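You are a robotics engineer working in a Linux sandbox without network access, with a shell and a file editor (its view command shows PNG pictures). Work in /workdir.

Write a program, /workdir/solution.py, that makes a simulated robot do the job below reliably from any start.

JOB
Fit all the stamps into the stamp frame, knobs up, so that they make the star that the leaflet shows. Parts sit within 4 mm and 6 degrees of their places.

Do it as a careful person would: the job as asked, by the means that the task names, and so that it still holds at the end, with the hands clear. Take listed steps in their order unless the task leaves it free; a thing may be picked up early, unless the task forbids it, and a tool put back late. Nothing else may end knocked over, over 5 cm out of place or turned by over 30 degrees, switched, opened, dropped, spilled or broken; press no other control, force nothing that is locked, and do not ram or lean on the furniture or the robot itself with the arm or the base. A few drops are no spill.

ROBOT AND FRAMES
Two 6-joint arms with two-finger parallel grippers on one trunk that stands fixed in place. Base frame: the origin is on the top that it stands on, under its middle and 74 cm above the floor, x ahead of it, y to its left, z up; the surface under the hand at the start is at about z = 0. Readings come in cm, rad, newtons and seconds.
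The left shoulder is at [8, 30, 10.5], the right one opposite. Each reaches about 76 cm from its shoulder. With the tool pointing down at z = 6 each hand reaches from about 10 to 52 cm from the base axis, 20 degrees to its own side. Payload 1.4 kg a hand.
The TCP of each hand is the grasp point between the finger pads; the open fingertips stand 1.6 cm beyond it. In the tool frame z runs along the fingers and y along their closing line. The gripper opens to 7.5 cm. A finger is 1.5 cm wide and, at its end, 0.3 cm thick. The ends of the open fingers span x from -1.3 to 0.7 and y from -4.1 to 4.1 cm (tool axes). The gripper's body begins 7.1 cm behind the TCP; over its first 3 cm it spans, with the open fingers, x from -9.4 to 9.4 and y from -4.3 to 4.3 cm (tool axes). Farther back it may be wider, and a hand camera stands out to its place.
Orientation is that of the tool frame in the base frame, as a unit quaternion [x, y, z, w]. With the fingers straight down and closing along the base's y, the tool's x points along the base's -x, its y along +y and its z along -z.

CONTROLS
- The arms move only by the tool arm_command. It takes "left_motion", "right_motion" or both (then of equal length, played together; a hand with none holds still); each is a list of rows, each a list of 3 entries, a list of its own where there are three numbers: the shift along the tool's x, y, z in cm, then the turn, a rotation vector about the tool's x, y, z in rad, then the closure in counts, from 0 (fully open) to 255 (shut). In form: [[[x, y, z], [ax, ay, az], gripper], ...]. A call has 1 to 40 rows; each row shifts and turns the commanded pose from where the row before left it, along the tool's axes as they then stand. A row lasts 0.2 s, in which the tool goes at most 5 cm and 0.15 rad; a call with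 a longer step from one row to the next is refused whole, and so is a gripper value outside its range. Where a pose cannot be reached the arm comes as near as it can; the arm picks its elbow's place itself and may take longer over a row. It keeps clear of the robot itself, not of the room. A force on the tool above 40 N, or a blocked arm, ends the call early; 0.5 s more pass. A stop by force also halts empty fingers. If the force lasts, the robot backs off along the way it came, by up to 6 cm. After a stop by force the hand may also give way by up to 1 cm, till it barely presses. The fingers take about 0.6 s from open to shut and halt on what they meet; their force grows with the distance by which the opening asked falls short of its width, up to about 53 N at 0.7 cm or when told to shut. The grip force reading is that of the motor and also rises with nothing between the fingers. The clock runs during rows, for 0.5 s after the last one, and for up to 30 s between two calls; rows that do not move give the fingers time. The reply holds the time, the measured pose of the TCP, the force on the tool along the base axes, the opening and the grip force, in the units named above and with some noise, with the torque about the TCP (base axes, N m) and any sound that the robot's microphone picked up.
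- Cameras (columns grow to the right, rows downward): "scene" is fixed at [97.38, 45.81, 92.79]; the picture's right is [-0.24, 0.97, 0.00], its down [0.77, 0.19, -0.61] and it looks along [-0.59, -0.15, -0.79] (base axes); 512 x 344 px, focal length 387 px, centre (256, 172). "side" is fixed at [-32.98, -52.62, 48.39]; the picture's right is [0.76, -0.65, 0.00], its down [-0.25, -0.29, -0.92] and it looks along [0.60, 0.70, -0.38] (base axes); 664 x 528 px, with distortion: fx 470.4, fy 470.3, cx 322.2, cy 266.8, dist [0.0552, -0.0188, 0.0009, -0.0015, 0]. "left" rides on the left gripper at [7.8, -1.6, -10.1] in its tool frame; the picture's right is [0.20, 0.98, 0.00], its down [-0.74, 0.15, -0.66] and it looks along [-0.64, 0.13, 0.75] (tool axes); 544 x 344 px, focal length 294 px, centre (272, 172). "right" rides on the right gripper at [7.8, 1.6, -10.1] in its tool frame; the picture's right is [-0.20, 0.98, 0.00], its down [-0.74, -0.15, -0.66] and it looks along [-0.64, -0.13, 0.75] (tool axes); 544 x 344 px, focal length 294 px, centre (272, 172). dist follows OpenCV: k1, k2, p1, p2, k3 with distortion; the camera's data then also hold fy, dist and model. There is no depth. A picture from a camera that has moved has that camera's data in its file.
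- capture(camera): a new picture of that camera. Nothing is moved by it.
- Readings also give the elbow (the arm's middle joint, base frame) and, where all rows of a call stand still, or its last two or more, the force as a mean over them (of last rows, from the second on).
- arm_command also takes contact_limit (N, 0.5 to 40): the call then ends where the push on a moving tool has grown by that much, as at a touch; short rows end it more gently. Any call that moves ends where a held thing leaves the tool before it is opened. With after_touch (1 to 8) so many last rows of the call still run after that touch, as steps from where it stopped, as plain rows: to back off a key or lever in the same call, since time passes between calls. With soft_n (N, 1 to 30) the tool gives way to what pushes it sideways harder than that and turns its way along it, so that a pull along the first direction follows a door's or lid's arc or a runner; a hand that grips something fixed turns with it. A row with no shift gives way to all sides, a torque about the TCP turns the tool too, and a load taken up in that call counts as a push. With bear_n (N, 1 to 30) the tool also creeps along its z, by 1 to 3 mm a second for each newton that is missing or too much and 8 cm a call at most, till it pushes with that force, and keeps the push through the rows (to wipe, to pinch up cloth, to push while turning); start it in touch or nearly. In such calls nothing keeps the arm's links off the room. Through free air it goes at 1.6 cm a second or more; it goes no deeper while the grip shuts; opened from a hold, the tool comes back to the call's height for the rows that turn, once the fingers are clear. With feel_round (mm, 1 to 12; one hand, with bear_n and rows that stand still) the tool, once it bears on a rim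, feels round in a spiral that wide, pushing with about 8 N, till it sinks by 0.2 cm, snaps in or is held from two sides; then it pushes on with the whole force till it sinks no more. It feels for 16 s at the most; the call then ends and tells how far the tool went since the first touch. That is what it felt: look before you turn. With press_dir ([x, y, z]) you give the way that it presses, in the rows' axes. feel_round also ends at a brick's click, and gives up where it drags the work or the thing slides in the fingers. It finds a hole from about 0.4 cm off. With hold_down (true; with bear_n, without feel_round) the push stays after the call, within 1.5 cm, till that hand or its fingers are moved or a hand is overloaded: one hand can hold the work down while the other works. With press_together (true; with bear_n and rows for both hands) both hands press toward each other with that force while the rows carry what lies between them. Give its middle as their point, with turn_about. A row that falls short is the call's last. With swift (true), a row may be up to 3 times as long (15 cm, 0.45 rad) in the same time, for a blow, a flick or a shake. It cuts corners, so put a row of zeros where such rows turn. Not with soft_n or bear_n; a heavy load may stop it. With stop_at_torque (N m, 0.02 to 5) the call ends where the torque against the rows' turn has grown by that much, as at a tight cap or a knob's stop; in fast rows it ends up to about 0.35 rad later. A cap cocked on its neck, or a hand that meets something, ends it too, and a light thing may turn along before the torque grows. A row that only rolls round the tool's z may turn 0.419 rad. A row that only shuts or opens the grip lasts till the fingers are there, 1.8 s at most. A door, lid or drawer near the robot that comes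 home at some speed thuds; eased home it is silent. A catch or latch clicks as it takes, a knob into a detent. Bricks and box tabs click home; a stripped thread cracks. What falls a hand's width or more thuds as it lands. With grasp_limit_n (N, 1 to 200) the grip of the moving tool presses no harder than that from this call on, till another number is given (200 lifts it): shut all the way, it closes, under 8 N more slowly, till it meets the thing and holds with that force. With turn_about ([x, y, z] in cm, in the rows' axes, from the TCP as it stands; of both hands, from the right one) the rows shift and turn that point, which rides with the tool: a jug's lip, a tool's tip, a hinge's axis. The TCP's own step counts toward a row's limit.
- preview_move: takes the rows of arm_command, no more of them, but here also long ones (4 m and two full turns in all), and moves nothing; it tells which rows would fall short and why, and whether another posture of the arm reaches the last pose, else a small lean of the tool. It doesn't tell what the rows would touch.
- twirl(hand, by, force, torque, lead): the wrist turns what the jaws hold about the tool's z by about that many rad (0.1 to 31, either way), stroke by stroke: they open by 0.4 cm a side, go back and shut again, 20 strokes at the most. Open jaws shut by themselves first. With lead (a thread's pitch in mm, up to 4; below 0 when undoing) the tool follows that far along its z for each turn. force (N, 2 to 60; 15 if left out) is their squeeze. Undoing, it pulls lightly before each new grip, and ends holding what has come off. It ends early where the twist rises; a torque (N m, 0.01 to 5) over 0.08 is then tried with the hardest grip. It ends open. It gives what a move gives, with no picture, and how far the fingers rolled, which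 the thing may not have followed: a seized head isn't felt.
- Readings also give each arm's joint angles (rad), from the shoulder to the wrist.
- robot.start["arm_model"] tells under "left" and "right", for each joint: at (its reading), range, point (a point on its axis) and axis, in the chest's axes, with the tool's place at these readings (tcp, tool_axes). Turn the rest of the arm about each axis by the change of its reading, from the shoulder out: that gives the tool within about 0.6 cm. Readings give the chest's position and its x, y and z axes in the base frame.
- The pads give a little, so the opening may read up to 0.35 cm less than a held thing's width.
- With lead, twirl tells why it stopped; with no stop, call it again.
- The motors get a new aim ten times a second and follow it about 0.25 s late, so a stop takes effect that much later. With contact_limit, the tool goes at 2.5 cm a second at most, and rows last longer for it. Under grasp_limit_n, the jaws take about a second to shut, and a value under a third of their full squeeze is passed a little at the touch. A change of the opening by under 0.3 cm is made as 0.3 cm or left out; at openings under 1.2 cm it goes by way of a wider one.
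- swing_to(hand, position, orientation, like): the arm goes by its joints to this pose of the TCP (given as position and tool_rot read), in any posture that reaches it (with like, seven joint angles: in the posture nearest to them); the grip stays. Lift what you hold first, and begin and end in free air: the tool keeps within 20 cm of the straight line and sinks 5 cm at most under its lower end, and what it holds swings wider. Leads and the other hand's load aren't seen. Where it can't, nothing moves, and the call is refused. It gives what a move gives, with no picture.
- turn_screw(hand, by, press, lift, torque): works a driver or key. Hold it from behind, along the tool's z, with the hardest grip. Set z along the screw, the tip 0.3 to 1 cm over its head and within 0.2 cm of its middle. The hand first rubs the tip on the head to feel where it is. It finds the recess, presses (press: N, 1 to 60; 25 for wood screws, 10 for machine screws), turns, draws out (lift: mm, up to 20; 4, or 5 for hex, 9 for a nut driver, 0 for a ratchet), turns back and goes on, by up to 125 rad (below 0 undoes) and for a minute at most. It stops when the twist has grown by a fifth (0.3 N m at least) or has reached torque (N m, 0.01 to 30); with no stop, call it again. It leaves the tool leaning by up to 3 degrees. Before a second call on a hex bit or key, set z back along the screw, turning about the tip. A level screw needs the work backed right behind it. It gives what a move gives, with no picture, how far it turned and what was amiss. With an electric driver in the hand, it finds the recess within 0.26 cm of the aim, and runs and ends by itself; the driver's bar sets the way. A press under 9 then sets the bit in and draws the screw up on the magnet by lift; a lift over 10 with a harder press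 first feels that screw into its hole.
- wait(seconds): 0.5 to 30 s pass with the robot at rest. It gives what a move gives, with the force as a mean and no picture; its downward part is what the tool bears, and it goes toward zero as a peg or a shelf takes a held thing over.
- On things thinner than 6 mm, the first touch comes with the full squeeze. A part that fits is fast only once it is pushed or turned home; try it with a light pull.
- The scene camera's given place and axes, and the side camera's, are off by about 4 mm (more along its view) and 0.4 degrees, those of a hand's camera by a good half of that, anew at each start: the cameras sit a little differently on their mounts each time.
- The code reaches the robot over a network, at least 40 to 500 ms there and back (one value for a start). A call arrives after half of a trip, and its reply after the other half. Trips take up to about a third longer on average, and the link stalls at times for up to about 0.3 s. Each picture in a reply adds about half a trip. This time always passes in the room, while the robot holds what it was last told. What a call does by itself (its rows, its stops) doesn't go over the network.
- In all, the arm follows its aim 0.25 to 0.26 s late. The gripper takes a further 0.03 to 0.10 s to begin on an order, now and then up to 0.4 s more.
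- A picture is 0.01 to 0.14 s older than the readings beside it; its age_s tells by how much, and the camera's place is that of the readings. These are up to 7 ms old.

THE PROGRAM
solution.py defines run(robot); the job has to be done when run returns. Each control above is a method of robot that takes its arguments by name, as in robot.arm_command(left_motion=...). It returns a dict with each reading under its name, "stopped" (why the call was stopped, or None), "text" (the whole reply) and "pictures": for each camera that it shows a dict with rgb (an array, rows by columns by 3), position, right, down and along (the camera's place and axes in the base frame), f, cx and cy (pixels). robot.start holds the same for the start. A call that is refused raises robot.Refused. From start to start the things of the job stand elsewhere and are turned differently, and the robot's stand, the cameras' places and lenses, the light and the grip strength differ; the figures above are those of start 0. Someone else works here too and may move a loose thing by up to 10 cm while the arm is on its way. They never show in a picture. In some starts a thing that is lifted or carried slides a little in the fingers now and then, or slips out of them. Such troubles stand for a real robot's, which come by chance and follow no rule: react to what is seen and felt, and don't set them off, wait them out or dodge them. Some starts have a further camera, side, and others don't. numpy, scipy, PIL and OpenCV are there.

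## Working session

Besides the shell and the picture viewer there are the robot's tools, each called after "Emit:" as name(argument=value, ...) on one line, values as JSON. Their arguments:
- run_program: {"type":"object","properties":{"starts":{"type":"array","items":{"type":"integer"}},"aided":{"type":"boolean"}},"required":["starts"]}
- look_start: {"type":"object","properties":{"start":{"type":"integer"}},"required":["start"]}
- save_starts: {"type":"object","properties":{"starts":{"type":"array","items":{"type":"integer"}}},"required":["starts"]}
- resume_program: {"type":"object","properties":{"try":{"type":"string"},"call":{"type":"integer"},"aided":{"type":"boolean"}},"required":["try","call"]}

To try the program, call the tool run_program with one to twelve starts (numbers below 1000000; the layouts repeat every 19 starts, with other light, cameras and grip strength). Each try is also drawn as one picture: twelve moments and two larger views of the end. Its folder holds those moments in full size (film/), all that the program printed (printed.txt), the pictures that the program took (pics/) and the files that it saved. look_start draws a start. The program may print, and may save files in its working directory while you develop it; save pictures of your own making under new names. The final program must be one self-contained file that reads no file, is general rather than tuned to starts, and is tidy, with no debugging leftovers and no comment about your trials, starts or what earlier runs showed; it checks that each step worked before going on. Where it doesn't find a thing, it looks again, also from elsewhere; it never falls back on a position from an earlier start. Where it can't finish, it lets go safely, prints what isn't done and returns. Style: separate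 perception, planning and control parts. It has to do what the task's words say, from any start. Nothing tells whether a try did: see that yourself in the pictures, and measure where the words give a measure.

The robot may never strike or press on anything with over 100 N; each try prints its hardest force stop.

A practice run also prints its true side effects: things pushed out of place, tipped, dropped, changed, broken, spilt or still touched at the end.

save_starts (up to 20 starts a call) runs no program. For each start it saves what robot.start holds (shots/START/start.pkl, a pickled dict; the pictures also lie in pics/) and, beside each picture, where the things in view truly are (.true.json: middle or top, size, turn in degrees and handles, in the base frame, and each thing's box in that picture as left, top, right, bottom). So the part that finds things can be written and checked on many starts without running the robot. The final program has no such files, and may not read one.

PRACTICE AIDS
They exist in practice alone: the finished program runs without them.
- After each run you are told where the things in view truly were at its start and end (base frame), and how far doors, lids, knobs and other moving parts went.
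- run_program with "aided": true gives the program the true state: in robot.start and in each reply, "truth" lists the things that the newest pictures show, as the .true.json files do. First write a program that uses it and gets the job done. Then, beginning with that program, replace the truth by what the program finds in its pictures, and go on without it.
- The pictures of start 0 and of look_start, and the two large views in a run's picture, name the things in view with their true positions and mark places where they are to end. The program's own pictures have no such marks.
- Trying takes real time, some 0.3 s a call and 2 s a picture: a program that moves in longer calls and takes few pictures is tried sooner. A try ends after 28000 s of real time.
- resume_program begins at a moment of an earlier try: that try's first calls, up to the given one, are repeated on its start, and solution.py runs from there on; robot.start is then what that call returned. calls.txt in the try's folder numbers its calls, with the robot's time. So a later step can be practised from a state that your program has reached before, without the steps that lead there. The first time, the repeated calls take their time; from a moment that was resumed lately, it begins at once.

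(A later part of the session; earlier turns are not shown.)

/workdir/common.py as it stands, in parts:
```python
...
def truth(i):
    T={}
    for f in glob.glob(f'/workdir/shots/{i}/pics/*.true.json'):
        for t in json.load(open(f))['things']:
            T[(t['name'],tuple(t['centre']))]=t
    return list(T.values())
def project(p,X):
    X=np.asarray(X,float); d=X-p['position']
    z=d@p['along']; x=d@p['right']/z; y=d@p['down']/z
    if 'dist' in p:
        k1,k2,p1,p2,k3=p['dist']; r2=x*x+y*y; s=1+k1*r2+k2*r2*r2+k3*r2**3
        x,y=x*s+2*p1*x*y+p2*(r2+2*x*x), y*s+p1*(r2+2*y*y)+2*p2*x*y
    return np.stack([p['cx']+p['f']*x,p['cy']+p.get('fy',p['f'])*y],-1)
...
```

View /workdir/v/a.png

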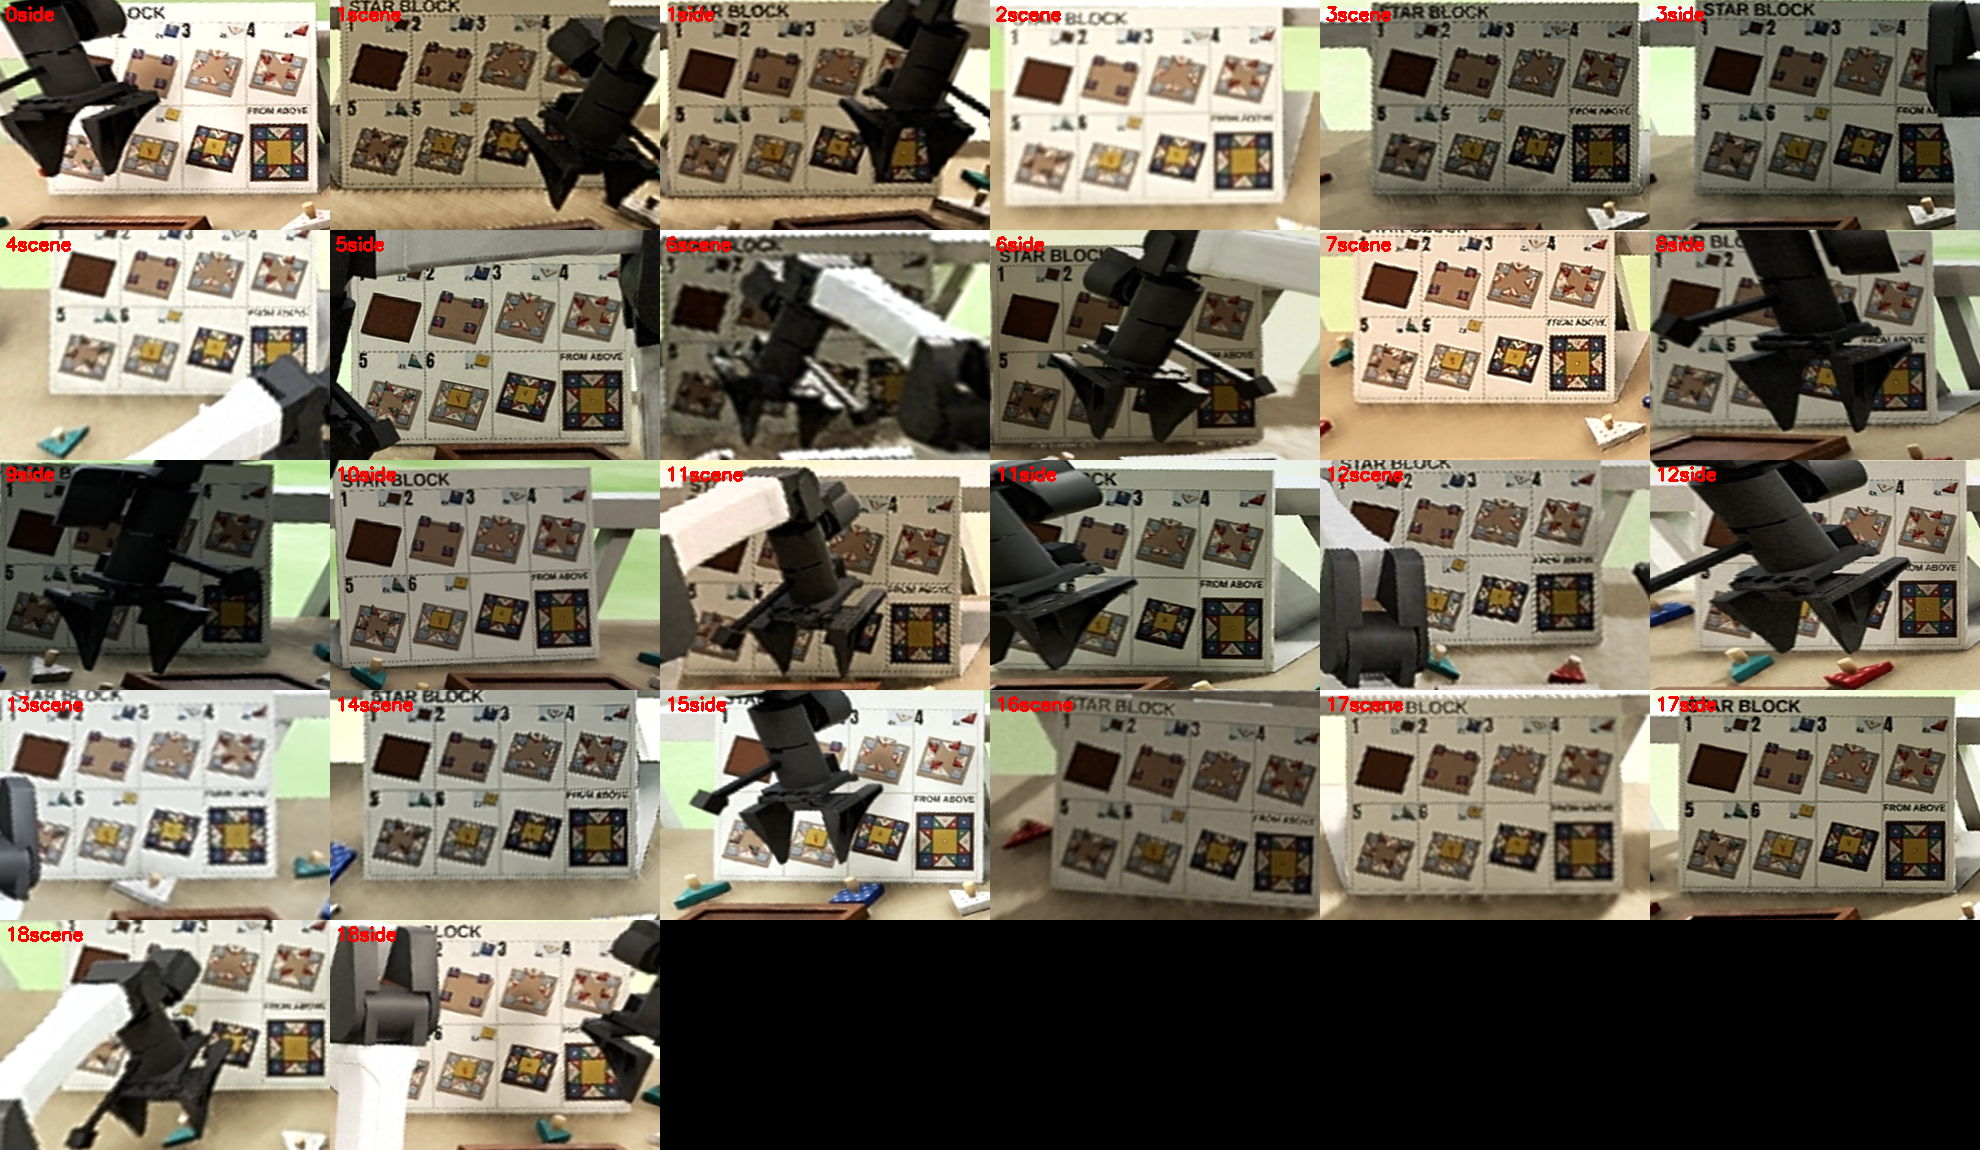

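```bash
cd /workdir; cat > rec.py <<'E'
import pickle, time
class Recorder:
    def __init__(self, robot):
        self._r = robot; self.start = robot.start; self.Refused = robot.Refused
        self.n = 0; self.f = open('log.pkl', 'wb'); self.note = None
        pickle.dump(('start', {}, dict(robot.start), 0, None), self.f)
    def __getattr__(self, name):
        fn = getattr(self._r, name)
        def call(**kw):
            t = time.time(); r = fn(**kw); self.n += 1
            pickle.dump((name, kw, dict(r), time.time() - t, self.note), self.f); self.f.flush()
            return r
        return call
E
cat rec.py > solution.py; cat >> solution.py <<'E'
import numpy as np, os
from scipy.spatial.transform import Rotation as Rot
def tool(yaw=0, tilt=0):
    return Rot.from_euler('z',yaw,degrees=True)*Rot.from_euler('y',-tilt,degrees=True)*Rot.from_quat([0,1,0,0])
def run(robot):
    print(os.getcwd(), os.listdir('.'), os.cpu_count())
    robot=Recorder(robot)
    def show(r,full=False):
        print(robot.n, r.get('t'), r.get('left_position'), r.get('left_tool_rot'), r.get('left_joint angles'), r.get('left_wrist_force'), r['stopped'], list(r['pictures']))
        if full: print(r['text'], list(r))
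    r=robot.arm_command(left_motion=[[[0,0,-3],[0,0,0],0]]*3); show(r,True)
    r=robot.capture(camera='left'); show(r,True)
    r=robot.preview_move(left_motion=[[[-30,0,0],[0,0,0],0]]); show(r,True)
    def swing(p,yaw=0,tilt=0,full=False):
        try:
            r=robot.swing_to(hand='left',position=list(p),orientation=tool(yaw,tilt).as_quat().tolist()); print('to',p,yaw,tilt); show(r,full)
        except robot.Refused as e: print('refused',p,e)
    swing([36,30,24],0,-20,True); r=robot.capture(camera='left')
    swing([28,30,24],0,-20); r=robot.capture(camera='left')
    swing([28,30,14],0,0); r=robot.capture(camera='left')
    swing([44,24,16],0,10); r=robot.capture(camera='left')
    swing([31,30,8],0,0); r=robot.capture(camera='left')
    for k in range(4):
        r=robot.arm_command(left_motion=[[[0,0.1,0],[0,0,0],0]]); show(r)
    for k in range(2):
        r=robot.arm_command(left_motion=[[[0,0,0],[0,0,0],0]]); show(r)
    r=robot.wait(seconds=1); show(r,True)
    swing([31,30,12],0,0)
    swing([29.7,57.2,10],45,0); r=robot.capture(camera='left')
    swing([29.7,57.2,6],45,0); r=robot.capture(camera='left')
    swing([15.5,8.6,10],-60,0); r=robot.capture(camera='left')
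    swing([15.5,8.6,6],-60,0); r=robot.capture(camera='left')
    r=robot.capture(camera='side')
E
```

```text
(no output)
```

Emit:
run_program(starts=[0], aided=true)

```text
start 0: the program ran to its end; ended at 20 s after 30 calls; force stops 0; side effects: none; picture: runs/003_start0/film.png
truly, at the start (base frame, cm): stamp frame middle [31.3, 30.4, 1.3], turned -90.0 degrees; small square stamp middle [55.2, -7.7, 2.0], turned -1.0 degrees; small square stamp middle [47.0, 76.5, 2.0], turned 173.0 degrees; small square stamp middle [31.9, -13.7, 2.0], turned 137.0 degrees; small square stamp middle [25.0, 74.7, 2.0], turned -141.0 degrees; large triangle stamp middle [29.5, 2.0, 2.0], turned -32.0 degrees; large triangle stamp middle [29.7, 57.2, 2.0], turned -109.0 degrees; large triangle stamp middle [44.4, 5.0, 2.0], turned -54.0 degrees; large triangle stamp middle [15.9, 65.4, 2.0], turned 94.0 degrees; small triangle stamp middle [15.5, 8.6, 2.0], turned 43.0 degrees; small triangle stamp middle [62.3, 56.6, 2.0], turned -162.0 degrees; small triangle stamp middle [61.9, 2.3, 2.0], turned 69.0 degrees; small triangle stamp middle [42.1, 62.0, 2.0], turned 69.0 degrees; small triangle stamp middle [12.3, -12.0, 2.0], turned -152.0 degrees; small triangle stamp middle [32.2, 11.6, 2.0], turned -69.0 degrees; small triangle stamp middle [43.3, 52.7, 2.0], turned -25.0 degrees
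truly, at the end (base frame, cm): stamp frame middle [31.3, 30.4, 1.3], turned -90.0 degrees; small square stamp middle [55.2, -7.7, 2.0], turned -1.0 degrees; small square stamp middle [47.0, 76.5, 2.0], turned 173.0 degrees; small square stamp middle [31.9, -13.7, 2.0], turned 137.0 degrees; small square stamp middle [25.0, 74.7, 2.0], turned -141.0 degrees; large triangle stamp middle [29.5, 2.0, 2.0], turned -32.0 degrees; large triangle stamp middle [29.7, 57.2, 2.0], turned -109.0 degrees; large triangle stamp middle [44.4, 5.0, 2.0], turned -54.0 degrees; large triangle stamp middle [15.9, 65.4, 2.0], turned 94.0 degrees; small triangle stamp middle [15.5, 8.6, 2.0], turned 43.0 degrees; small triangle stamp middle [62.3, 56.6, 2.0], turned -162.0 degrees; small triangle stamp middle [61.9, 2.3, 2.0], turned 69.0 degrees; small triangle stamp middle [42.1, 62.0, 2.0], turned 69.0 degrees; small triangle stamp middle [12.3, -12.0, 2.0], turned -152.0 degrees; small triangle stamp middle [32.2, 11.6, 2.0], turned -69.0 degrees; small triangle stamp middle [43.3, 52.7, 2.0], turned -25.0 degrees
 1.1] None []
15 9.6 [31.02, 30.4, 7.93] [-0.001, 1.0, 0.003, -0.006] [-0.01, 0.112, 0.0, 1.892, 1.148, 1.578, -0.009] [2.8, -0.4, 1.0] None []
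16 10.4 [31.02, 30.4, 7.93] [-0.001, 1.0, 0.003, -0.006] [-0.01, 0.112, 0.0, 1.892, 1.148, 1.578, -0.009] [3.5, -0.8, 1.1] None []
17 11.2 [31.02, 30.41, 7.93] [-0.002, 1.0, 0.003, -0.006] [-0.01, 0.112, 0.0, 1.892, 1.148, 1.578, -0.009] [2.8, -1.3, 0.3] None []
18 12.8 [31.01, 30.41, 7.93] [-0.002, 1.0, 0.003, -0.006] [-0.01, 0.112, 0.0, 1.894, 1.148, 1.578, -0.009] [3.1, -1.4, -0.3] None []
t: 12.8
left_position: [31.01, 30.41, 7.93]
left_tool_rot: [-0.002, 1.0, 0.003, -0.006]
left_wrist_force: [3.1, -1.4, -0.3]
left_mean force: [3.03, -1.03, 0.67]
left_torque: [0.04, 0.02, 0.01]
left_grip_width: 7.49
left_grip_force: 0.0
left_joint angles: [-0.01, 0.112, 0.0, 1.894, 1.148, 1.578, -0.009]
left_elbow: [10.9, 30.1, 36.7]
right_position: [39.44, -29.5, 12.57]
right_tool_rot: [0.0, 1.0, 0.004, -0.012]
right_wrist_force: [0.2, -0.2, -0.7]
right_mean force: [0.13, 0.05, -0.1]
right_torque: [-0.01, -0.05, 0.0]
right_grip_width: 7.49
right_grip_force: 0.0
right_joint angles: [0.009, 0.442, 0.0, 1.285, 1.44, 1.562, 0.01]
right_elbow: [19.31, -29.89, 34.4]
chest position: [-0.01, 0.01, 10.51]
chest axes: [[1.0, 0.0, 0.0], [0.0, 1.0, 0.0], [0.0, 0.0, 1.0]] ['stopped', 'text', 't', 'left_position', 'left_tool_rot', 'left_wrist_force', 'left_mean force', 'left_torque', 'left_grip_width', 'left_grip_force', 'left_joint angles', 'left_elbow', 'right_position', 'right_tool_rot', 'right_wrist_force', 'right_mean force', 'right_torque', 'right_grip_width', 'right_grip_force', 'right_joint angles', 'right_elbow', 'chest position', 'chest axes', 'truth', 'pictures']
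to [31, 30, 12] 0 0
19 13.8 [30.85, 30.26, 11.51] [0.0, 1.0, 0.004, -0.008] [-0.005, 0.093, 0.0, 1.772, 1.293, 1.578, -0.005] [-0.6, 0.5, -0.8] None []
to [29.7, 57.2, 10] 45 0
20 15.2 [29.67, 57.21, 10.14] [-0.384, 0.923, 0.005, 0.007] [-0.846, 0.508, 0.0, 1.278, 1.339, 1.574, -0.059] [-4.7, -4.6, -0.8] None []
to [29.7, 57.2, 6] 45 0
22 16.2 [29.73, 57.37, 6.59] [-0.384, 0.923, 0.006, 0.006] [-0.848, 0.522, 0.0, 1.398, 1.208, 1.574, -0.059] [1.8, 2.4, 1.0] None []
to [15.5, 8.6, 10] -60 0
24 18.5 [15.66, 8.2, 9.87] [0.498, 0.867, -0.005, 0.001] [1.133, 0.037, 0.0, 1.892, 1.206, 1.564, 0.089] [2.5, -2.7, 1.2] None []
to [15.5, 8.6, 6] -60 0
26 19.6 [15.52, 8.38, 6.44] [0.499, 0.867, -0.008, 0.005] [1.134, 0.044, 0.0, 2.021, 1.059, 1.564, 0.091] [0.3, -1.2, 2.0] None []
```

```bash
cd /workdir; ls -R runs/003_start0 | head -80; cat runs/003_start0/printed.txt | cut -c1-400 | head -120; cat runs/003_start0/calls.txt | cut -c1-200; cat > logs.py <<'E'
import pickle
def load(path):
    out=[]
    with open(path,'rb') as f:
        while True:
            try: out.append(pickle.load(f))
            except EOFError: break
    return out
E
python3 -c "
from logs import *
for i,(n,kw,r,dt,note) in enumerate(load('runs/003_start0/log.pkl')): print(i,n,round(dt,2),list(r['pictures']))
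"
```

```text
runs/003_start0:
calls.txt
film
film.png
log.pkl
pics
printed.txt
solution.py

runs/003_start0/film:
00_0s.png
01_0s.png
02_6s.png
03_6s.png
04_6s.png
05_11s.png
06_11s.png
07_16s.png
08_16s.png
09_16s.png
10_20s.png
11_20s.png

runs/003_start0/pics:
000_left.json
000_left.png
000_right.json
000_right.png
000_scene.json
000_scene.png
000_side.json
000_side.png
002_left.json
002_left.png
005_left.json
005_left.png
007_left.json
007_left.png
009_left.json
009_left.png
011_left.json
011_left.png
014_left.json
014_left.png
025_left.json
025_left.png
028_left.json
028_left.png
030_left.json
030_left.png
032_left.json
032_left.png
033_side.json
033_side.png
/workdir/runs/003_start0 ['.link', 'solution.py', 'printed.txt', 'pics'] 2
1 1.0 [40.01, 29.56, 15.38] [-0.001, 1.0, -0.003, 0.01] [0.009, 0.44, 0.0, 1.168, 1.515, 1.564, 0.009] [-5.5, -0.4, -3.6] None []
t: 1.0
left_position: [40.01, 29.56, 15.38]
left_tool_rot: [-0.001, 1.0, -0.003, 0.01]
left_wrist_force: [-5.5, -0.4, -3.6]
left_torque: [0.0, -0.19, 0.01]
left_grip_width: 7.49
left_grip_force: 0.1
left_joint angles: [0.009, 0.44, 0.0, 1.168, 1.515, 1.564, 0.009]
left_elbow: [19.18, 29.89, 34.38]
left hand out of reach, approached as far as the arm can: row 2 (row 2: joint 4 at its end (1 is at the shoulder); short by 2.8 cm and 0.0 rad)
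right_position: [39.44, -29.5, 12.57]
right_tool_rot: [0.0, 1.0, 0.004, -0.012]
right_wrist_force: [0.5, 0.1, 0.2]
right_torque: [-0.01, 0.01, -0.02]
right_grip_width: 7.49
right_grip_force: 0.0
right_joint angles: [0.009, 0.442, 0.0, 1.285, 1.44, 1.562, 0.01]
right_elbow: [19.31, -29.89, 34.4]
left joints allow a turn about the tool's z of: [2.094, -2.094]
chest position: [-0.01, 0.01, 10.51]
chest axes: [[1.0, 0.0, 0.0], [0.0, 1.0, 0.0], [0.0, 0.0, 1.0]] ['stopped', 'text', 't', 'left_position', 'left_tool_rot', 'left_wrist_force', 'left_torque', 'left_grip_width', 'left_grip_force', 'left_joint angles', 'left_elbow', 'left hand out of reach, approached as far as the arm can', 'right_position', 'right_tool_rot', 'right_wrist_force', 'right_torque', 'right_grip_width', 'right_grip_forc
2 None None None None None None ['left']
taken ['stopped', 'text', 'taken', 'truth', 'pictures']
3 None None None None None None []
left hand would fall short: row 1 (row 1: joint 4 at its end (1 is at the shoulder); short by 29.6 cm and 0.0 rad; no clear posture reaches the last pose from here) ['stopped', 'text', 'left hand would fall short', 'truth', 'pictures']
refused [36, 30, 24] it found no way there; nothing moved
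refused [28, 30, 24] it found no way there; nothing moved
to [28, 30, 14] 0 0
6 3.0 [28.14, 29.82, 13.97] [-0.002, 1.0, -0.003, -0.005] [0.003, -0.014, 0.0, 1.784, 1.384, 1.566, 0.005] [3.9, 0.2, 2.1] None []
to [44, 24, 16] 0 10
8 4.5 [43.94, 24.16, 16.25] [0.002, 0.996, -0.004, 0.091] [0.145, 0.471, 0.0, 1.073, 1.415, 1.59, 0.14] [-7.3, 2.2, -4.7] None []
to [31, 30, 8] 0 0
10 6.1 [31.17, 29.98, 7.98] [-0.001, 1.0, 0.003, -0.005] [0.003, 0.115, 0.0, 1.885, 1.15, 1.578, 0.005] [5.5, -1.6, 1.1] None []
12 7.1 [31.02, 30.08, 7.91] [-0.001, 1.0, 0.003, -0.006] [0.002, 0.112, 0.0, 1.892, 1.148, 1.578, 0.003] [3.2, -0.8, 1.1] None []
13 7.9 [31.06, 30.18, 7.89] [-0.002, 1.0, 0.003, -0.006] [-0.003, 0.112, 0.0, 1.892, 1.148, 1.578, 0.0] [1.5, -0.5, -0.6] None []
14 8.7 [31.02, 30.28, 7.92] [-0.002, 1.0, 0.003, -0.006] [-0.007, 0.112, 0.0, 1.892, 1.148, 1.578, -0.003] [2.1, -0.7, 1.1] None []
15 9.6 [31.02, 30.4, 7.93] [-0.001, 1.0, 0.003, -0.006] [-0.01, 0.112, 0.0, 1.892, 1.148, 1.578, -0.009] [2.8, -0.4, 1.0] None []
16 10.4 [31.02, 30.4, 7.93] [-0.001, 1.0, 0.003, -0.006] [-0.01, 0.112, 0.0, 1.892, 1.148, 1.578, -0.009] [3.5, -0.8, 1.1] None []
17 11.2 [31.02, 30.41, 7.93] [-0.002, 1.0, 0.003, -0.006] [-0.01, 0.112, 0.0, 1.892, 1.148, 1.578, -0.009] [2.8, -1.3, 0.3] None []
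18 12.8 [31.01, 30.41, 7.93] [-0.002, 1.0, 0.003, -0.006] [-0.01, 0.112, 0.0, 1.894, 1.148, 1.578, -0.009] [3.1, -1.4, -0.3] None []
t: 12.8
left_position: [31.01, 30.41, 7.93]
left_tool_rot: [-0.002, 1.0, 0.003, -0.006]
left_wrist_force: [3.1, -1.4, -0.3]
left_mean force: [3.03, -1.03, 0.67]
left_torque: [0.04, 0.02, 0.01]
left_grip_width: 7.49
left_grip_force: 0.0
left_joint angles: [-0.01, 0.112, 0.0, 1.894, 1.148, 1.578, -0.009]
left_elbow: [10.9, 30.1, 36.7]
right_position: [39.44, -29.5, 12.57]
right_tool_rot: [0.0, 1.0, 0.004, -0.012]
right_wrist_force: [0.2, -0.2, -0.7]
right_mean force: [0.13, 0.05, -0.1]
right_torque: [-0.01, -0.05, 0.0]
right_grip_width: 7.49
right_grip_force: 0.0
right_joint angles: [0.009, 0.442, 0.0, 1.285, 1.44, 1.562, 0.01]
right_elbow: [19.31, -29.89, 34.4]
chest position: [-0.01, 0.01, 10.51]
chest axes: [[1.0, 0.0, 0.0], [0.0, 1.0, 0.0], [0.0, 0.0, 1.0]] ['stopped', 'text', 't', 'left_position', 'left_tool_rot', 'left_wrist_force', 'left_mean force', 'left_torque', 'left_grip_width', 'left_grip_force', 'left_joint angles', 'left_elbow', 'right_position', 'right_tool_rot', 'right_wrist_force', 'right_mean force', 'right_torque', 'right_grip_width', 'right_grip_force', 'right_joint angl
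to [31, 30, 12] 0 0
19 13.8 [30.85, 30.26, 11.51] [0.0, 1.0, 0.004, -0.008] [-0.005, 0.093, 0.0, 1.772, 1.293, 1.578, -0.005] [-0.6, 0.5, -0.8] None []
to [29.7, 57.2, 10] 45 0
20 15.2 [29.67, 57.21, 10.14] [-0.384, 0.923, 0.005, 0.007] [-0.846, 0.508, 0.0, 1.278, 1.339, 1.574, -0.059] [-4.7, -4.6, -0.8] None []
to [29.7, 57.2, 6] 45 0
22 16.2 [29.73, 57.37, 6.59] [-0.384, 0.923, 0.006, 0.006] [-0.848, 0.522, 0.0, 1.398, 1.208, 1.574, -0.059] [1.8, 2.4, 1.0] None []
to [15.5, 8.6, 10] -60 0
24 18.5 [15.66, 8.2, 9.87] [0.498, 0.867, -0.005, 0.001] [1.133, 0.037, 0.0, 1.892, 1.206, 1.564, 0.089] [2.5, -2.7, 1.2] None []
to [15.5, 8.6, 6] -60 0
26 19.6 [15.52, 8.38, 6.44] [0.499, 0.867, -0.008, 0.005] [1.134, 0.044, 0.0, 2.021, 1.059, 1.564, 0.091] [0.3, -1.2, 2.0] None []
1 1.0 s arm_command
2 1.1 s capture
3 1.3 s preview_move
4 1.5 s capture
5 1.8 s capture
6 3.0 s swing_to
7 3.2 s capture
8 4.5 s swing_to
9 4.6 s capture
10 6.1 s swing_to
11 6.2 s capture
12 7.1 s arm_command
13 7.9 s arm_command
14 8.7 s arm_command
15 9.6 s arm_command
16 10.4 s arm_command
17 11.2 s arm_command
18 12.8 s wait
19 13.8 s swing_to
20 15.2 s swing_to
21 15.3 s capture
22 16.2 s swing_to
23 16.4 s capture
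24 18.5 s swing_to
25 18.6 s capture
26 19.6 s swing_to
27 19.7 s capture
28 19.9 s capture
0 start 0 ['scene', 'right', 'left', 'side']
1 arm_command 0.62 []
2 capture 0.35 ['left']
3 preview_move 0.16 []
4 capture 0.31 ['left']
5 capture 0.29 ['left']
6 swing_to 0.79 []
7 capture 0.33 ['left']
8 swing_to 0.89 []
9 capture 0.38 ['left']
10 swing_to 0.81 []
11 capture 0.43 ['left']
12 arm_command 0.48 []
13 arm_command 0.45 []
14 arm_command 0.44 []
15 arm_command 0.48 []
16 arm_command 0.55 []
17 arm_command 0.52 []
18 wait 0.99 []
19 swing_to 0.59 []
20 swing_to 0.89 []
21 capture 0.41 ['left']
22 swing_to 0.55 []
23 capture 0.44 ['left']
24 swing_to 1.39 []
25 capture 0.39 ['left']
26 swing_to 0.56 []
27 capture 0.37 ['left']
28 capture 0.89 ['side']
```

```bash
cd /workdir; python3 -c "
import cv2,numpy as np
f=lambda n:cv2.resize(cv2.imread(f'runs/003_start0/pics/{n:03d}_left.png')[::-1,::-1],None,fx=1.8,fy=1.8,interpolation=cv2.INTER_CUBIC)
cv2.imwrite('v/a.png',np.vstack([np.hstack([f(9),f(11)]),np.hstack([f(25),f(28)]),np.hstack([f(30),f(32)])]))
"
```

```text
(no output)
```

View /workdir/v/a.png

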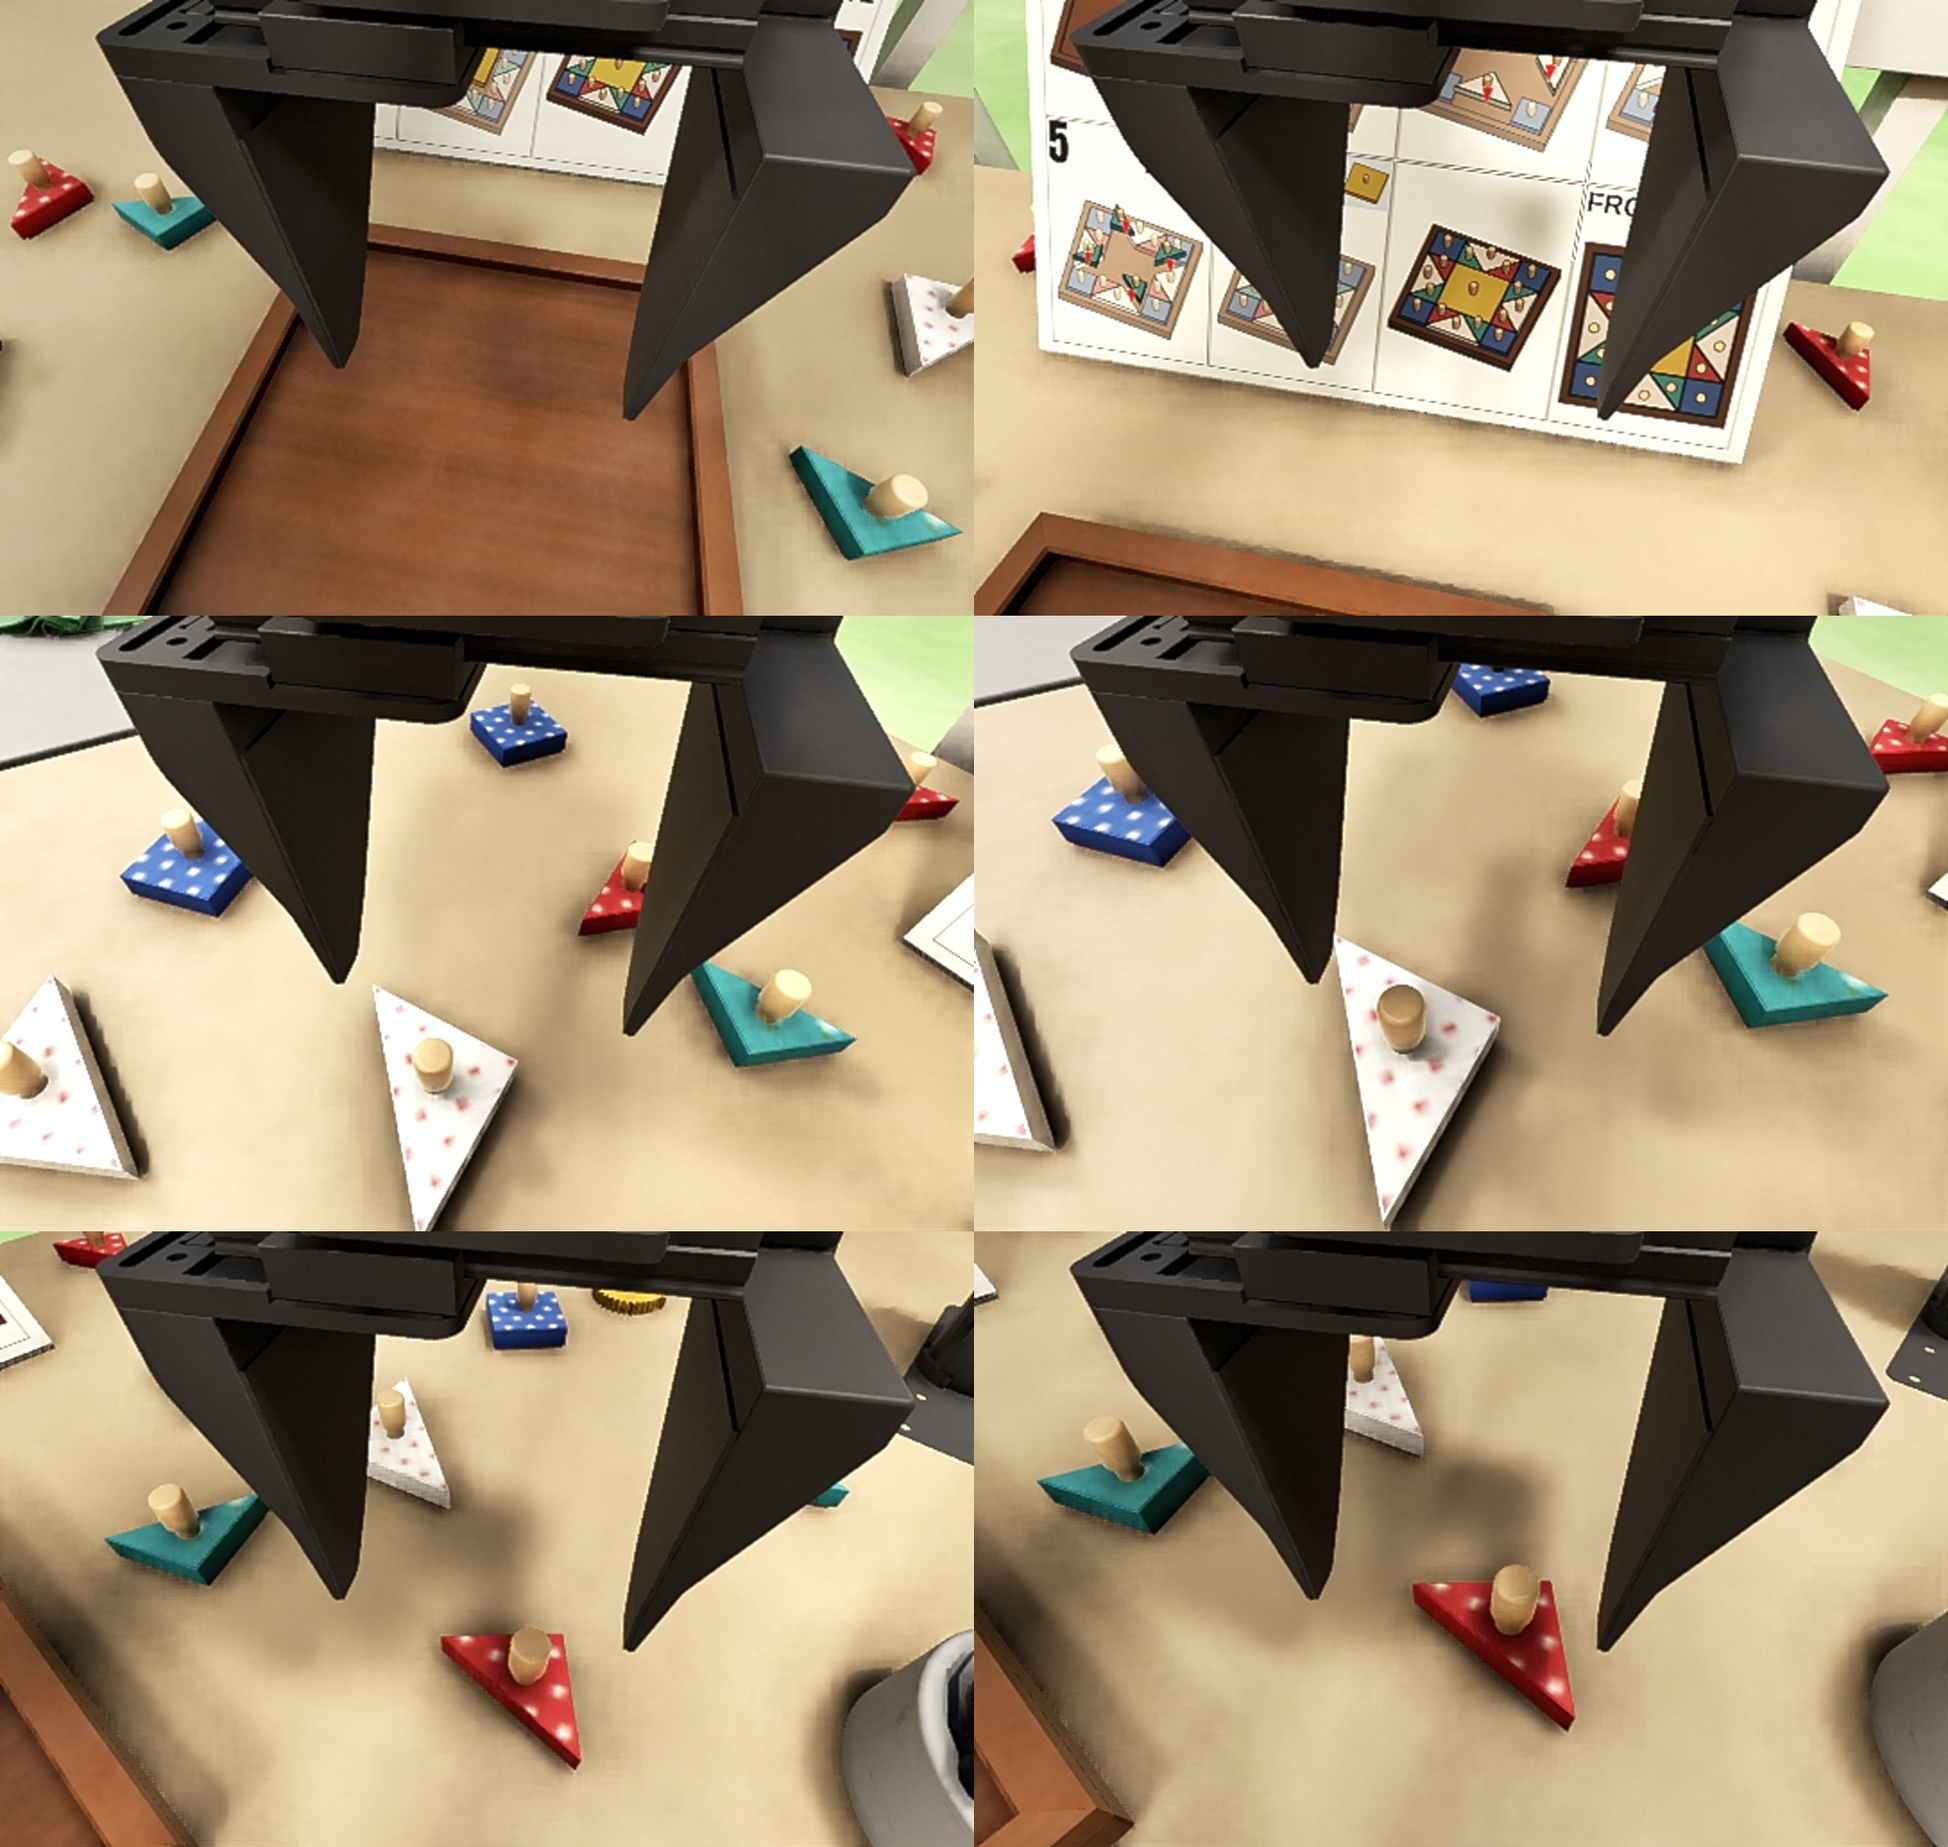

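View /workdir/runs/003_start0/film.png

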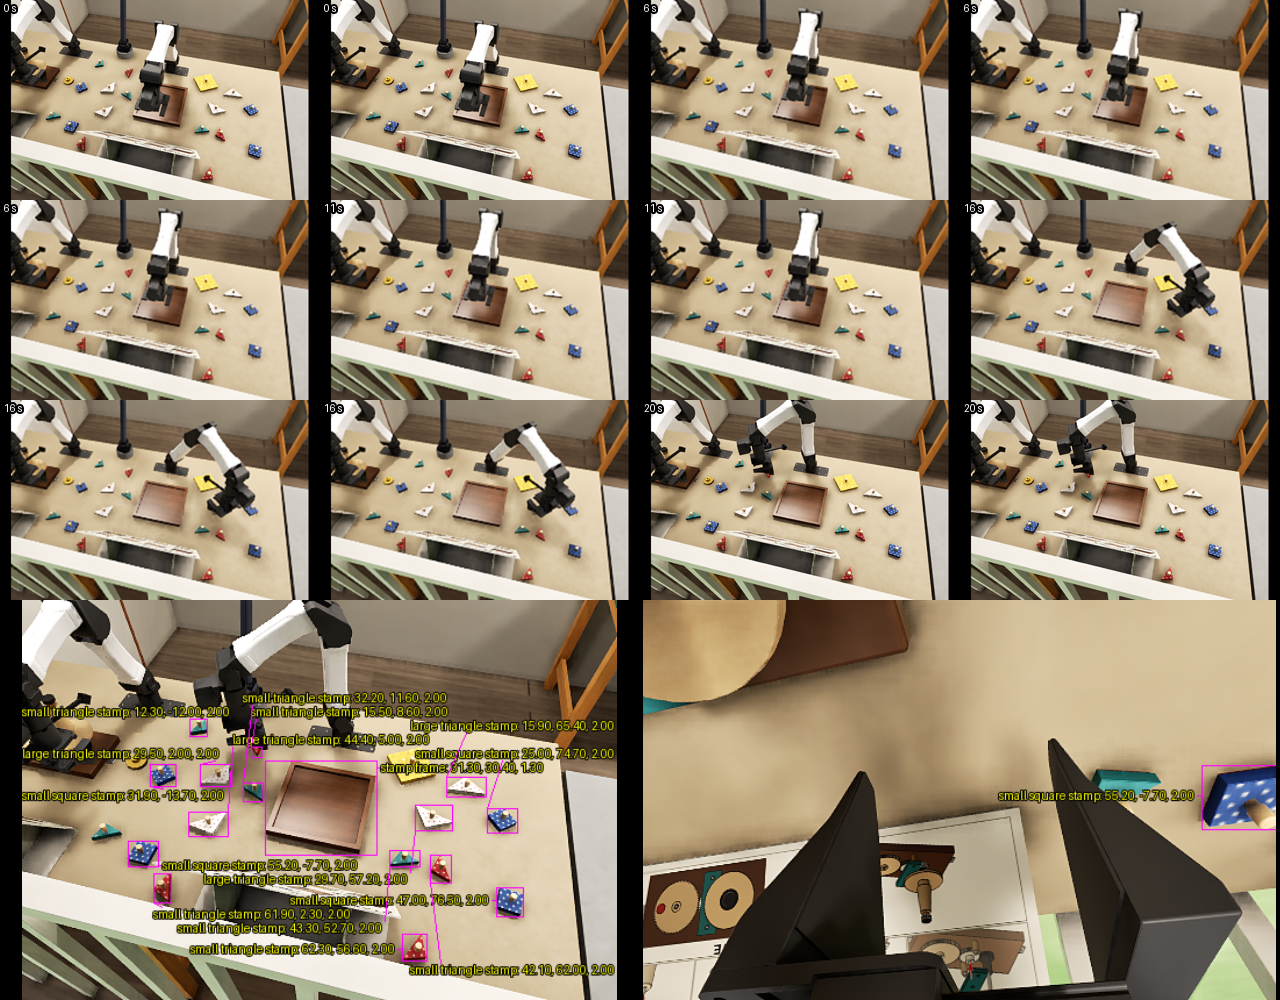

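```bash
cd /workdir; cat > t1.py <<'E'
from logs import *; from common import *
L=load('runs/003_start0/log.pkl')
T=truth(0)
def poly(t):
    n=t['name']; sx,sy,sz=t['size']
    if 'square' in n or 'frame' in n: P=np.array([[-1,-1],[1,-1],[1,1],[-1,1]])*sx/2
    else: P=np.array([[-1,-1],[1,-1],[1,1],[-1,1]])*[sx/2,sy/2]
    a=np.radians(t['yaw']); R=np.array([[np.cos(a),-np.sin(a)],[np.sin(a),np.cos(a)]])
    return P@R.T+t['centre'][:2]
ims=[]
for i in (7,11,21,23,25,27):
    p=L[i][2]['pictures']['left']
    im=cv2.resize(p['rgb'][...,::-1],None,fx=1.8,fy=1.8,interpolation=cv2.INTER_CUBIC)
    for t in T:
        P=poly(t); h=2.5 if 'frame' in t['name'] else 1.4
        X=np.c_[P,np.full(4,h)]
        if ((X-p['position'])@p['along']).min()<3: continue
        uv=(project(p,X)+0)*1.8
        cv2.polylines(im,[np.round(uv*16).astype(np.int32)],True,(0,255,0),1,cv2.LINE_AA,4)
        cv2.circle(im,tuple(np.round(uv[0]).astype(int)),4,(255,0,255),-1)
        cv2.circle(im,tuple(np.round(uv[1]).astype(int)),4,(255,0,0),-1)
    ims.append(im[::-1,::-1])
cv2.imwrite('v/a.png',np.vstack([np.hstack(ims[k:k+2]) for k in (0,2,4)]))
p=L[27][2]['pictures']['left']['rgb'][::-1,::-1,::-1]
q=L[23][2]['pictures']['left']['rgb'][::-1,::-1,::-1]
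cv2.imwrite('v/b.png',np.hstack([cv2.resize(x,None,fx=7,fy=7,interpolation=cv2.INTER_CUBIC) for x in (p[170:290,230:350],q[140:260,400:520])]))
E
python3 t1.py
```

```text
(no output)
```

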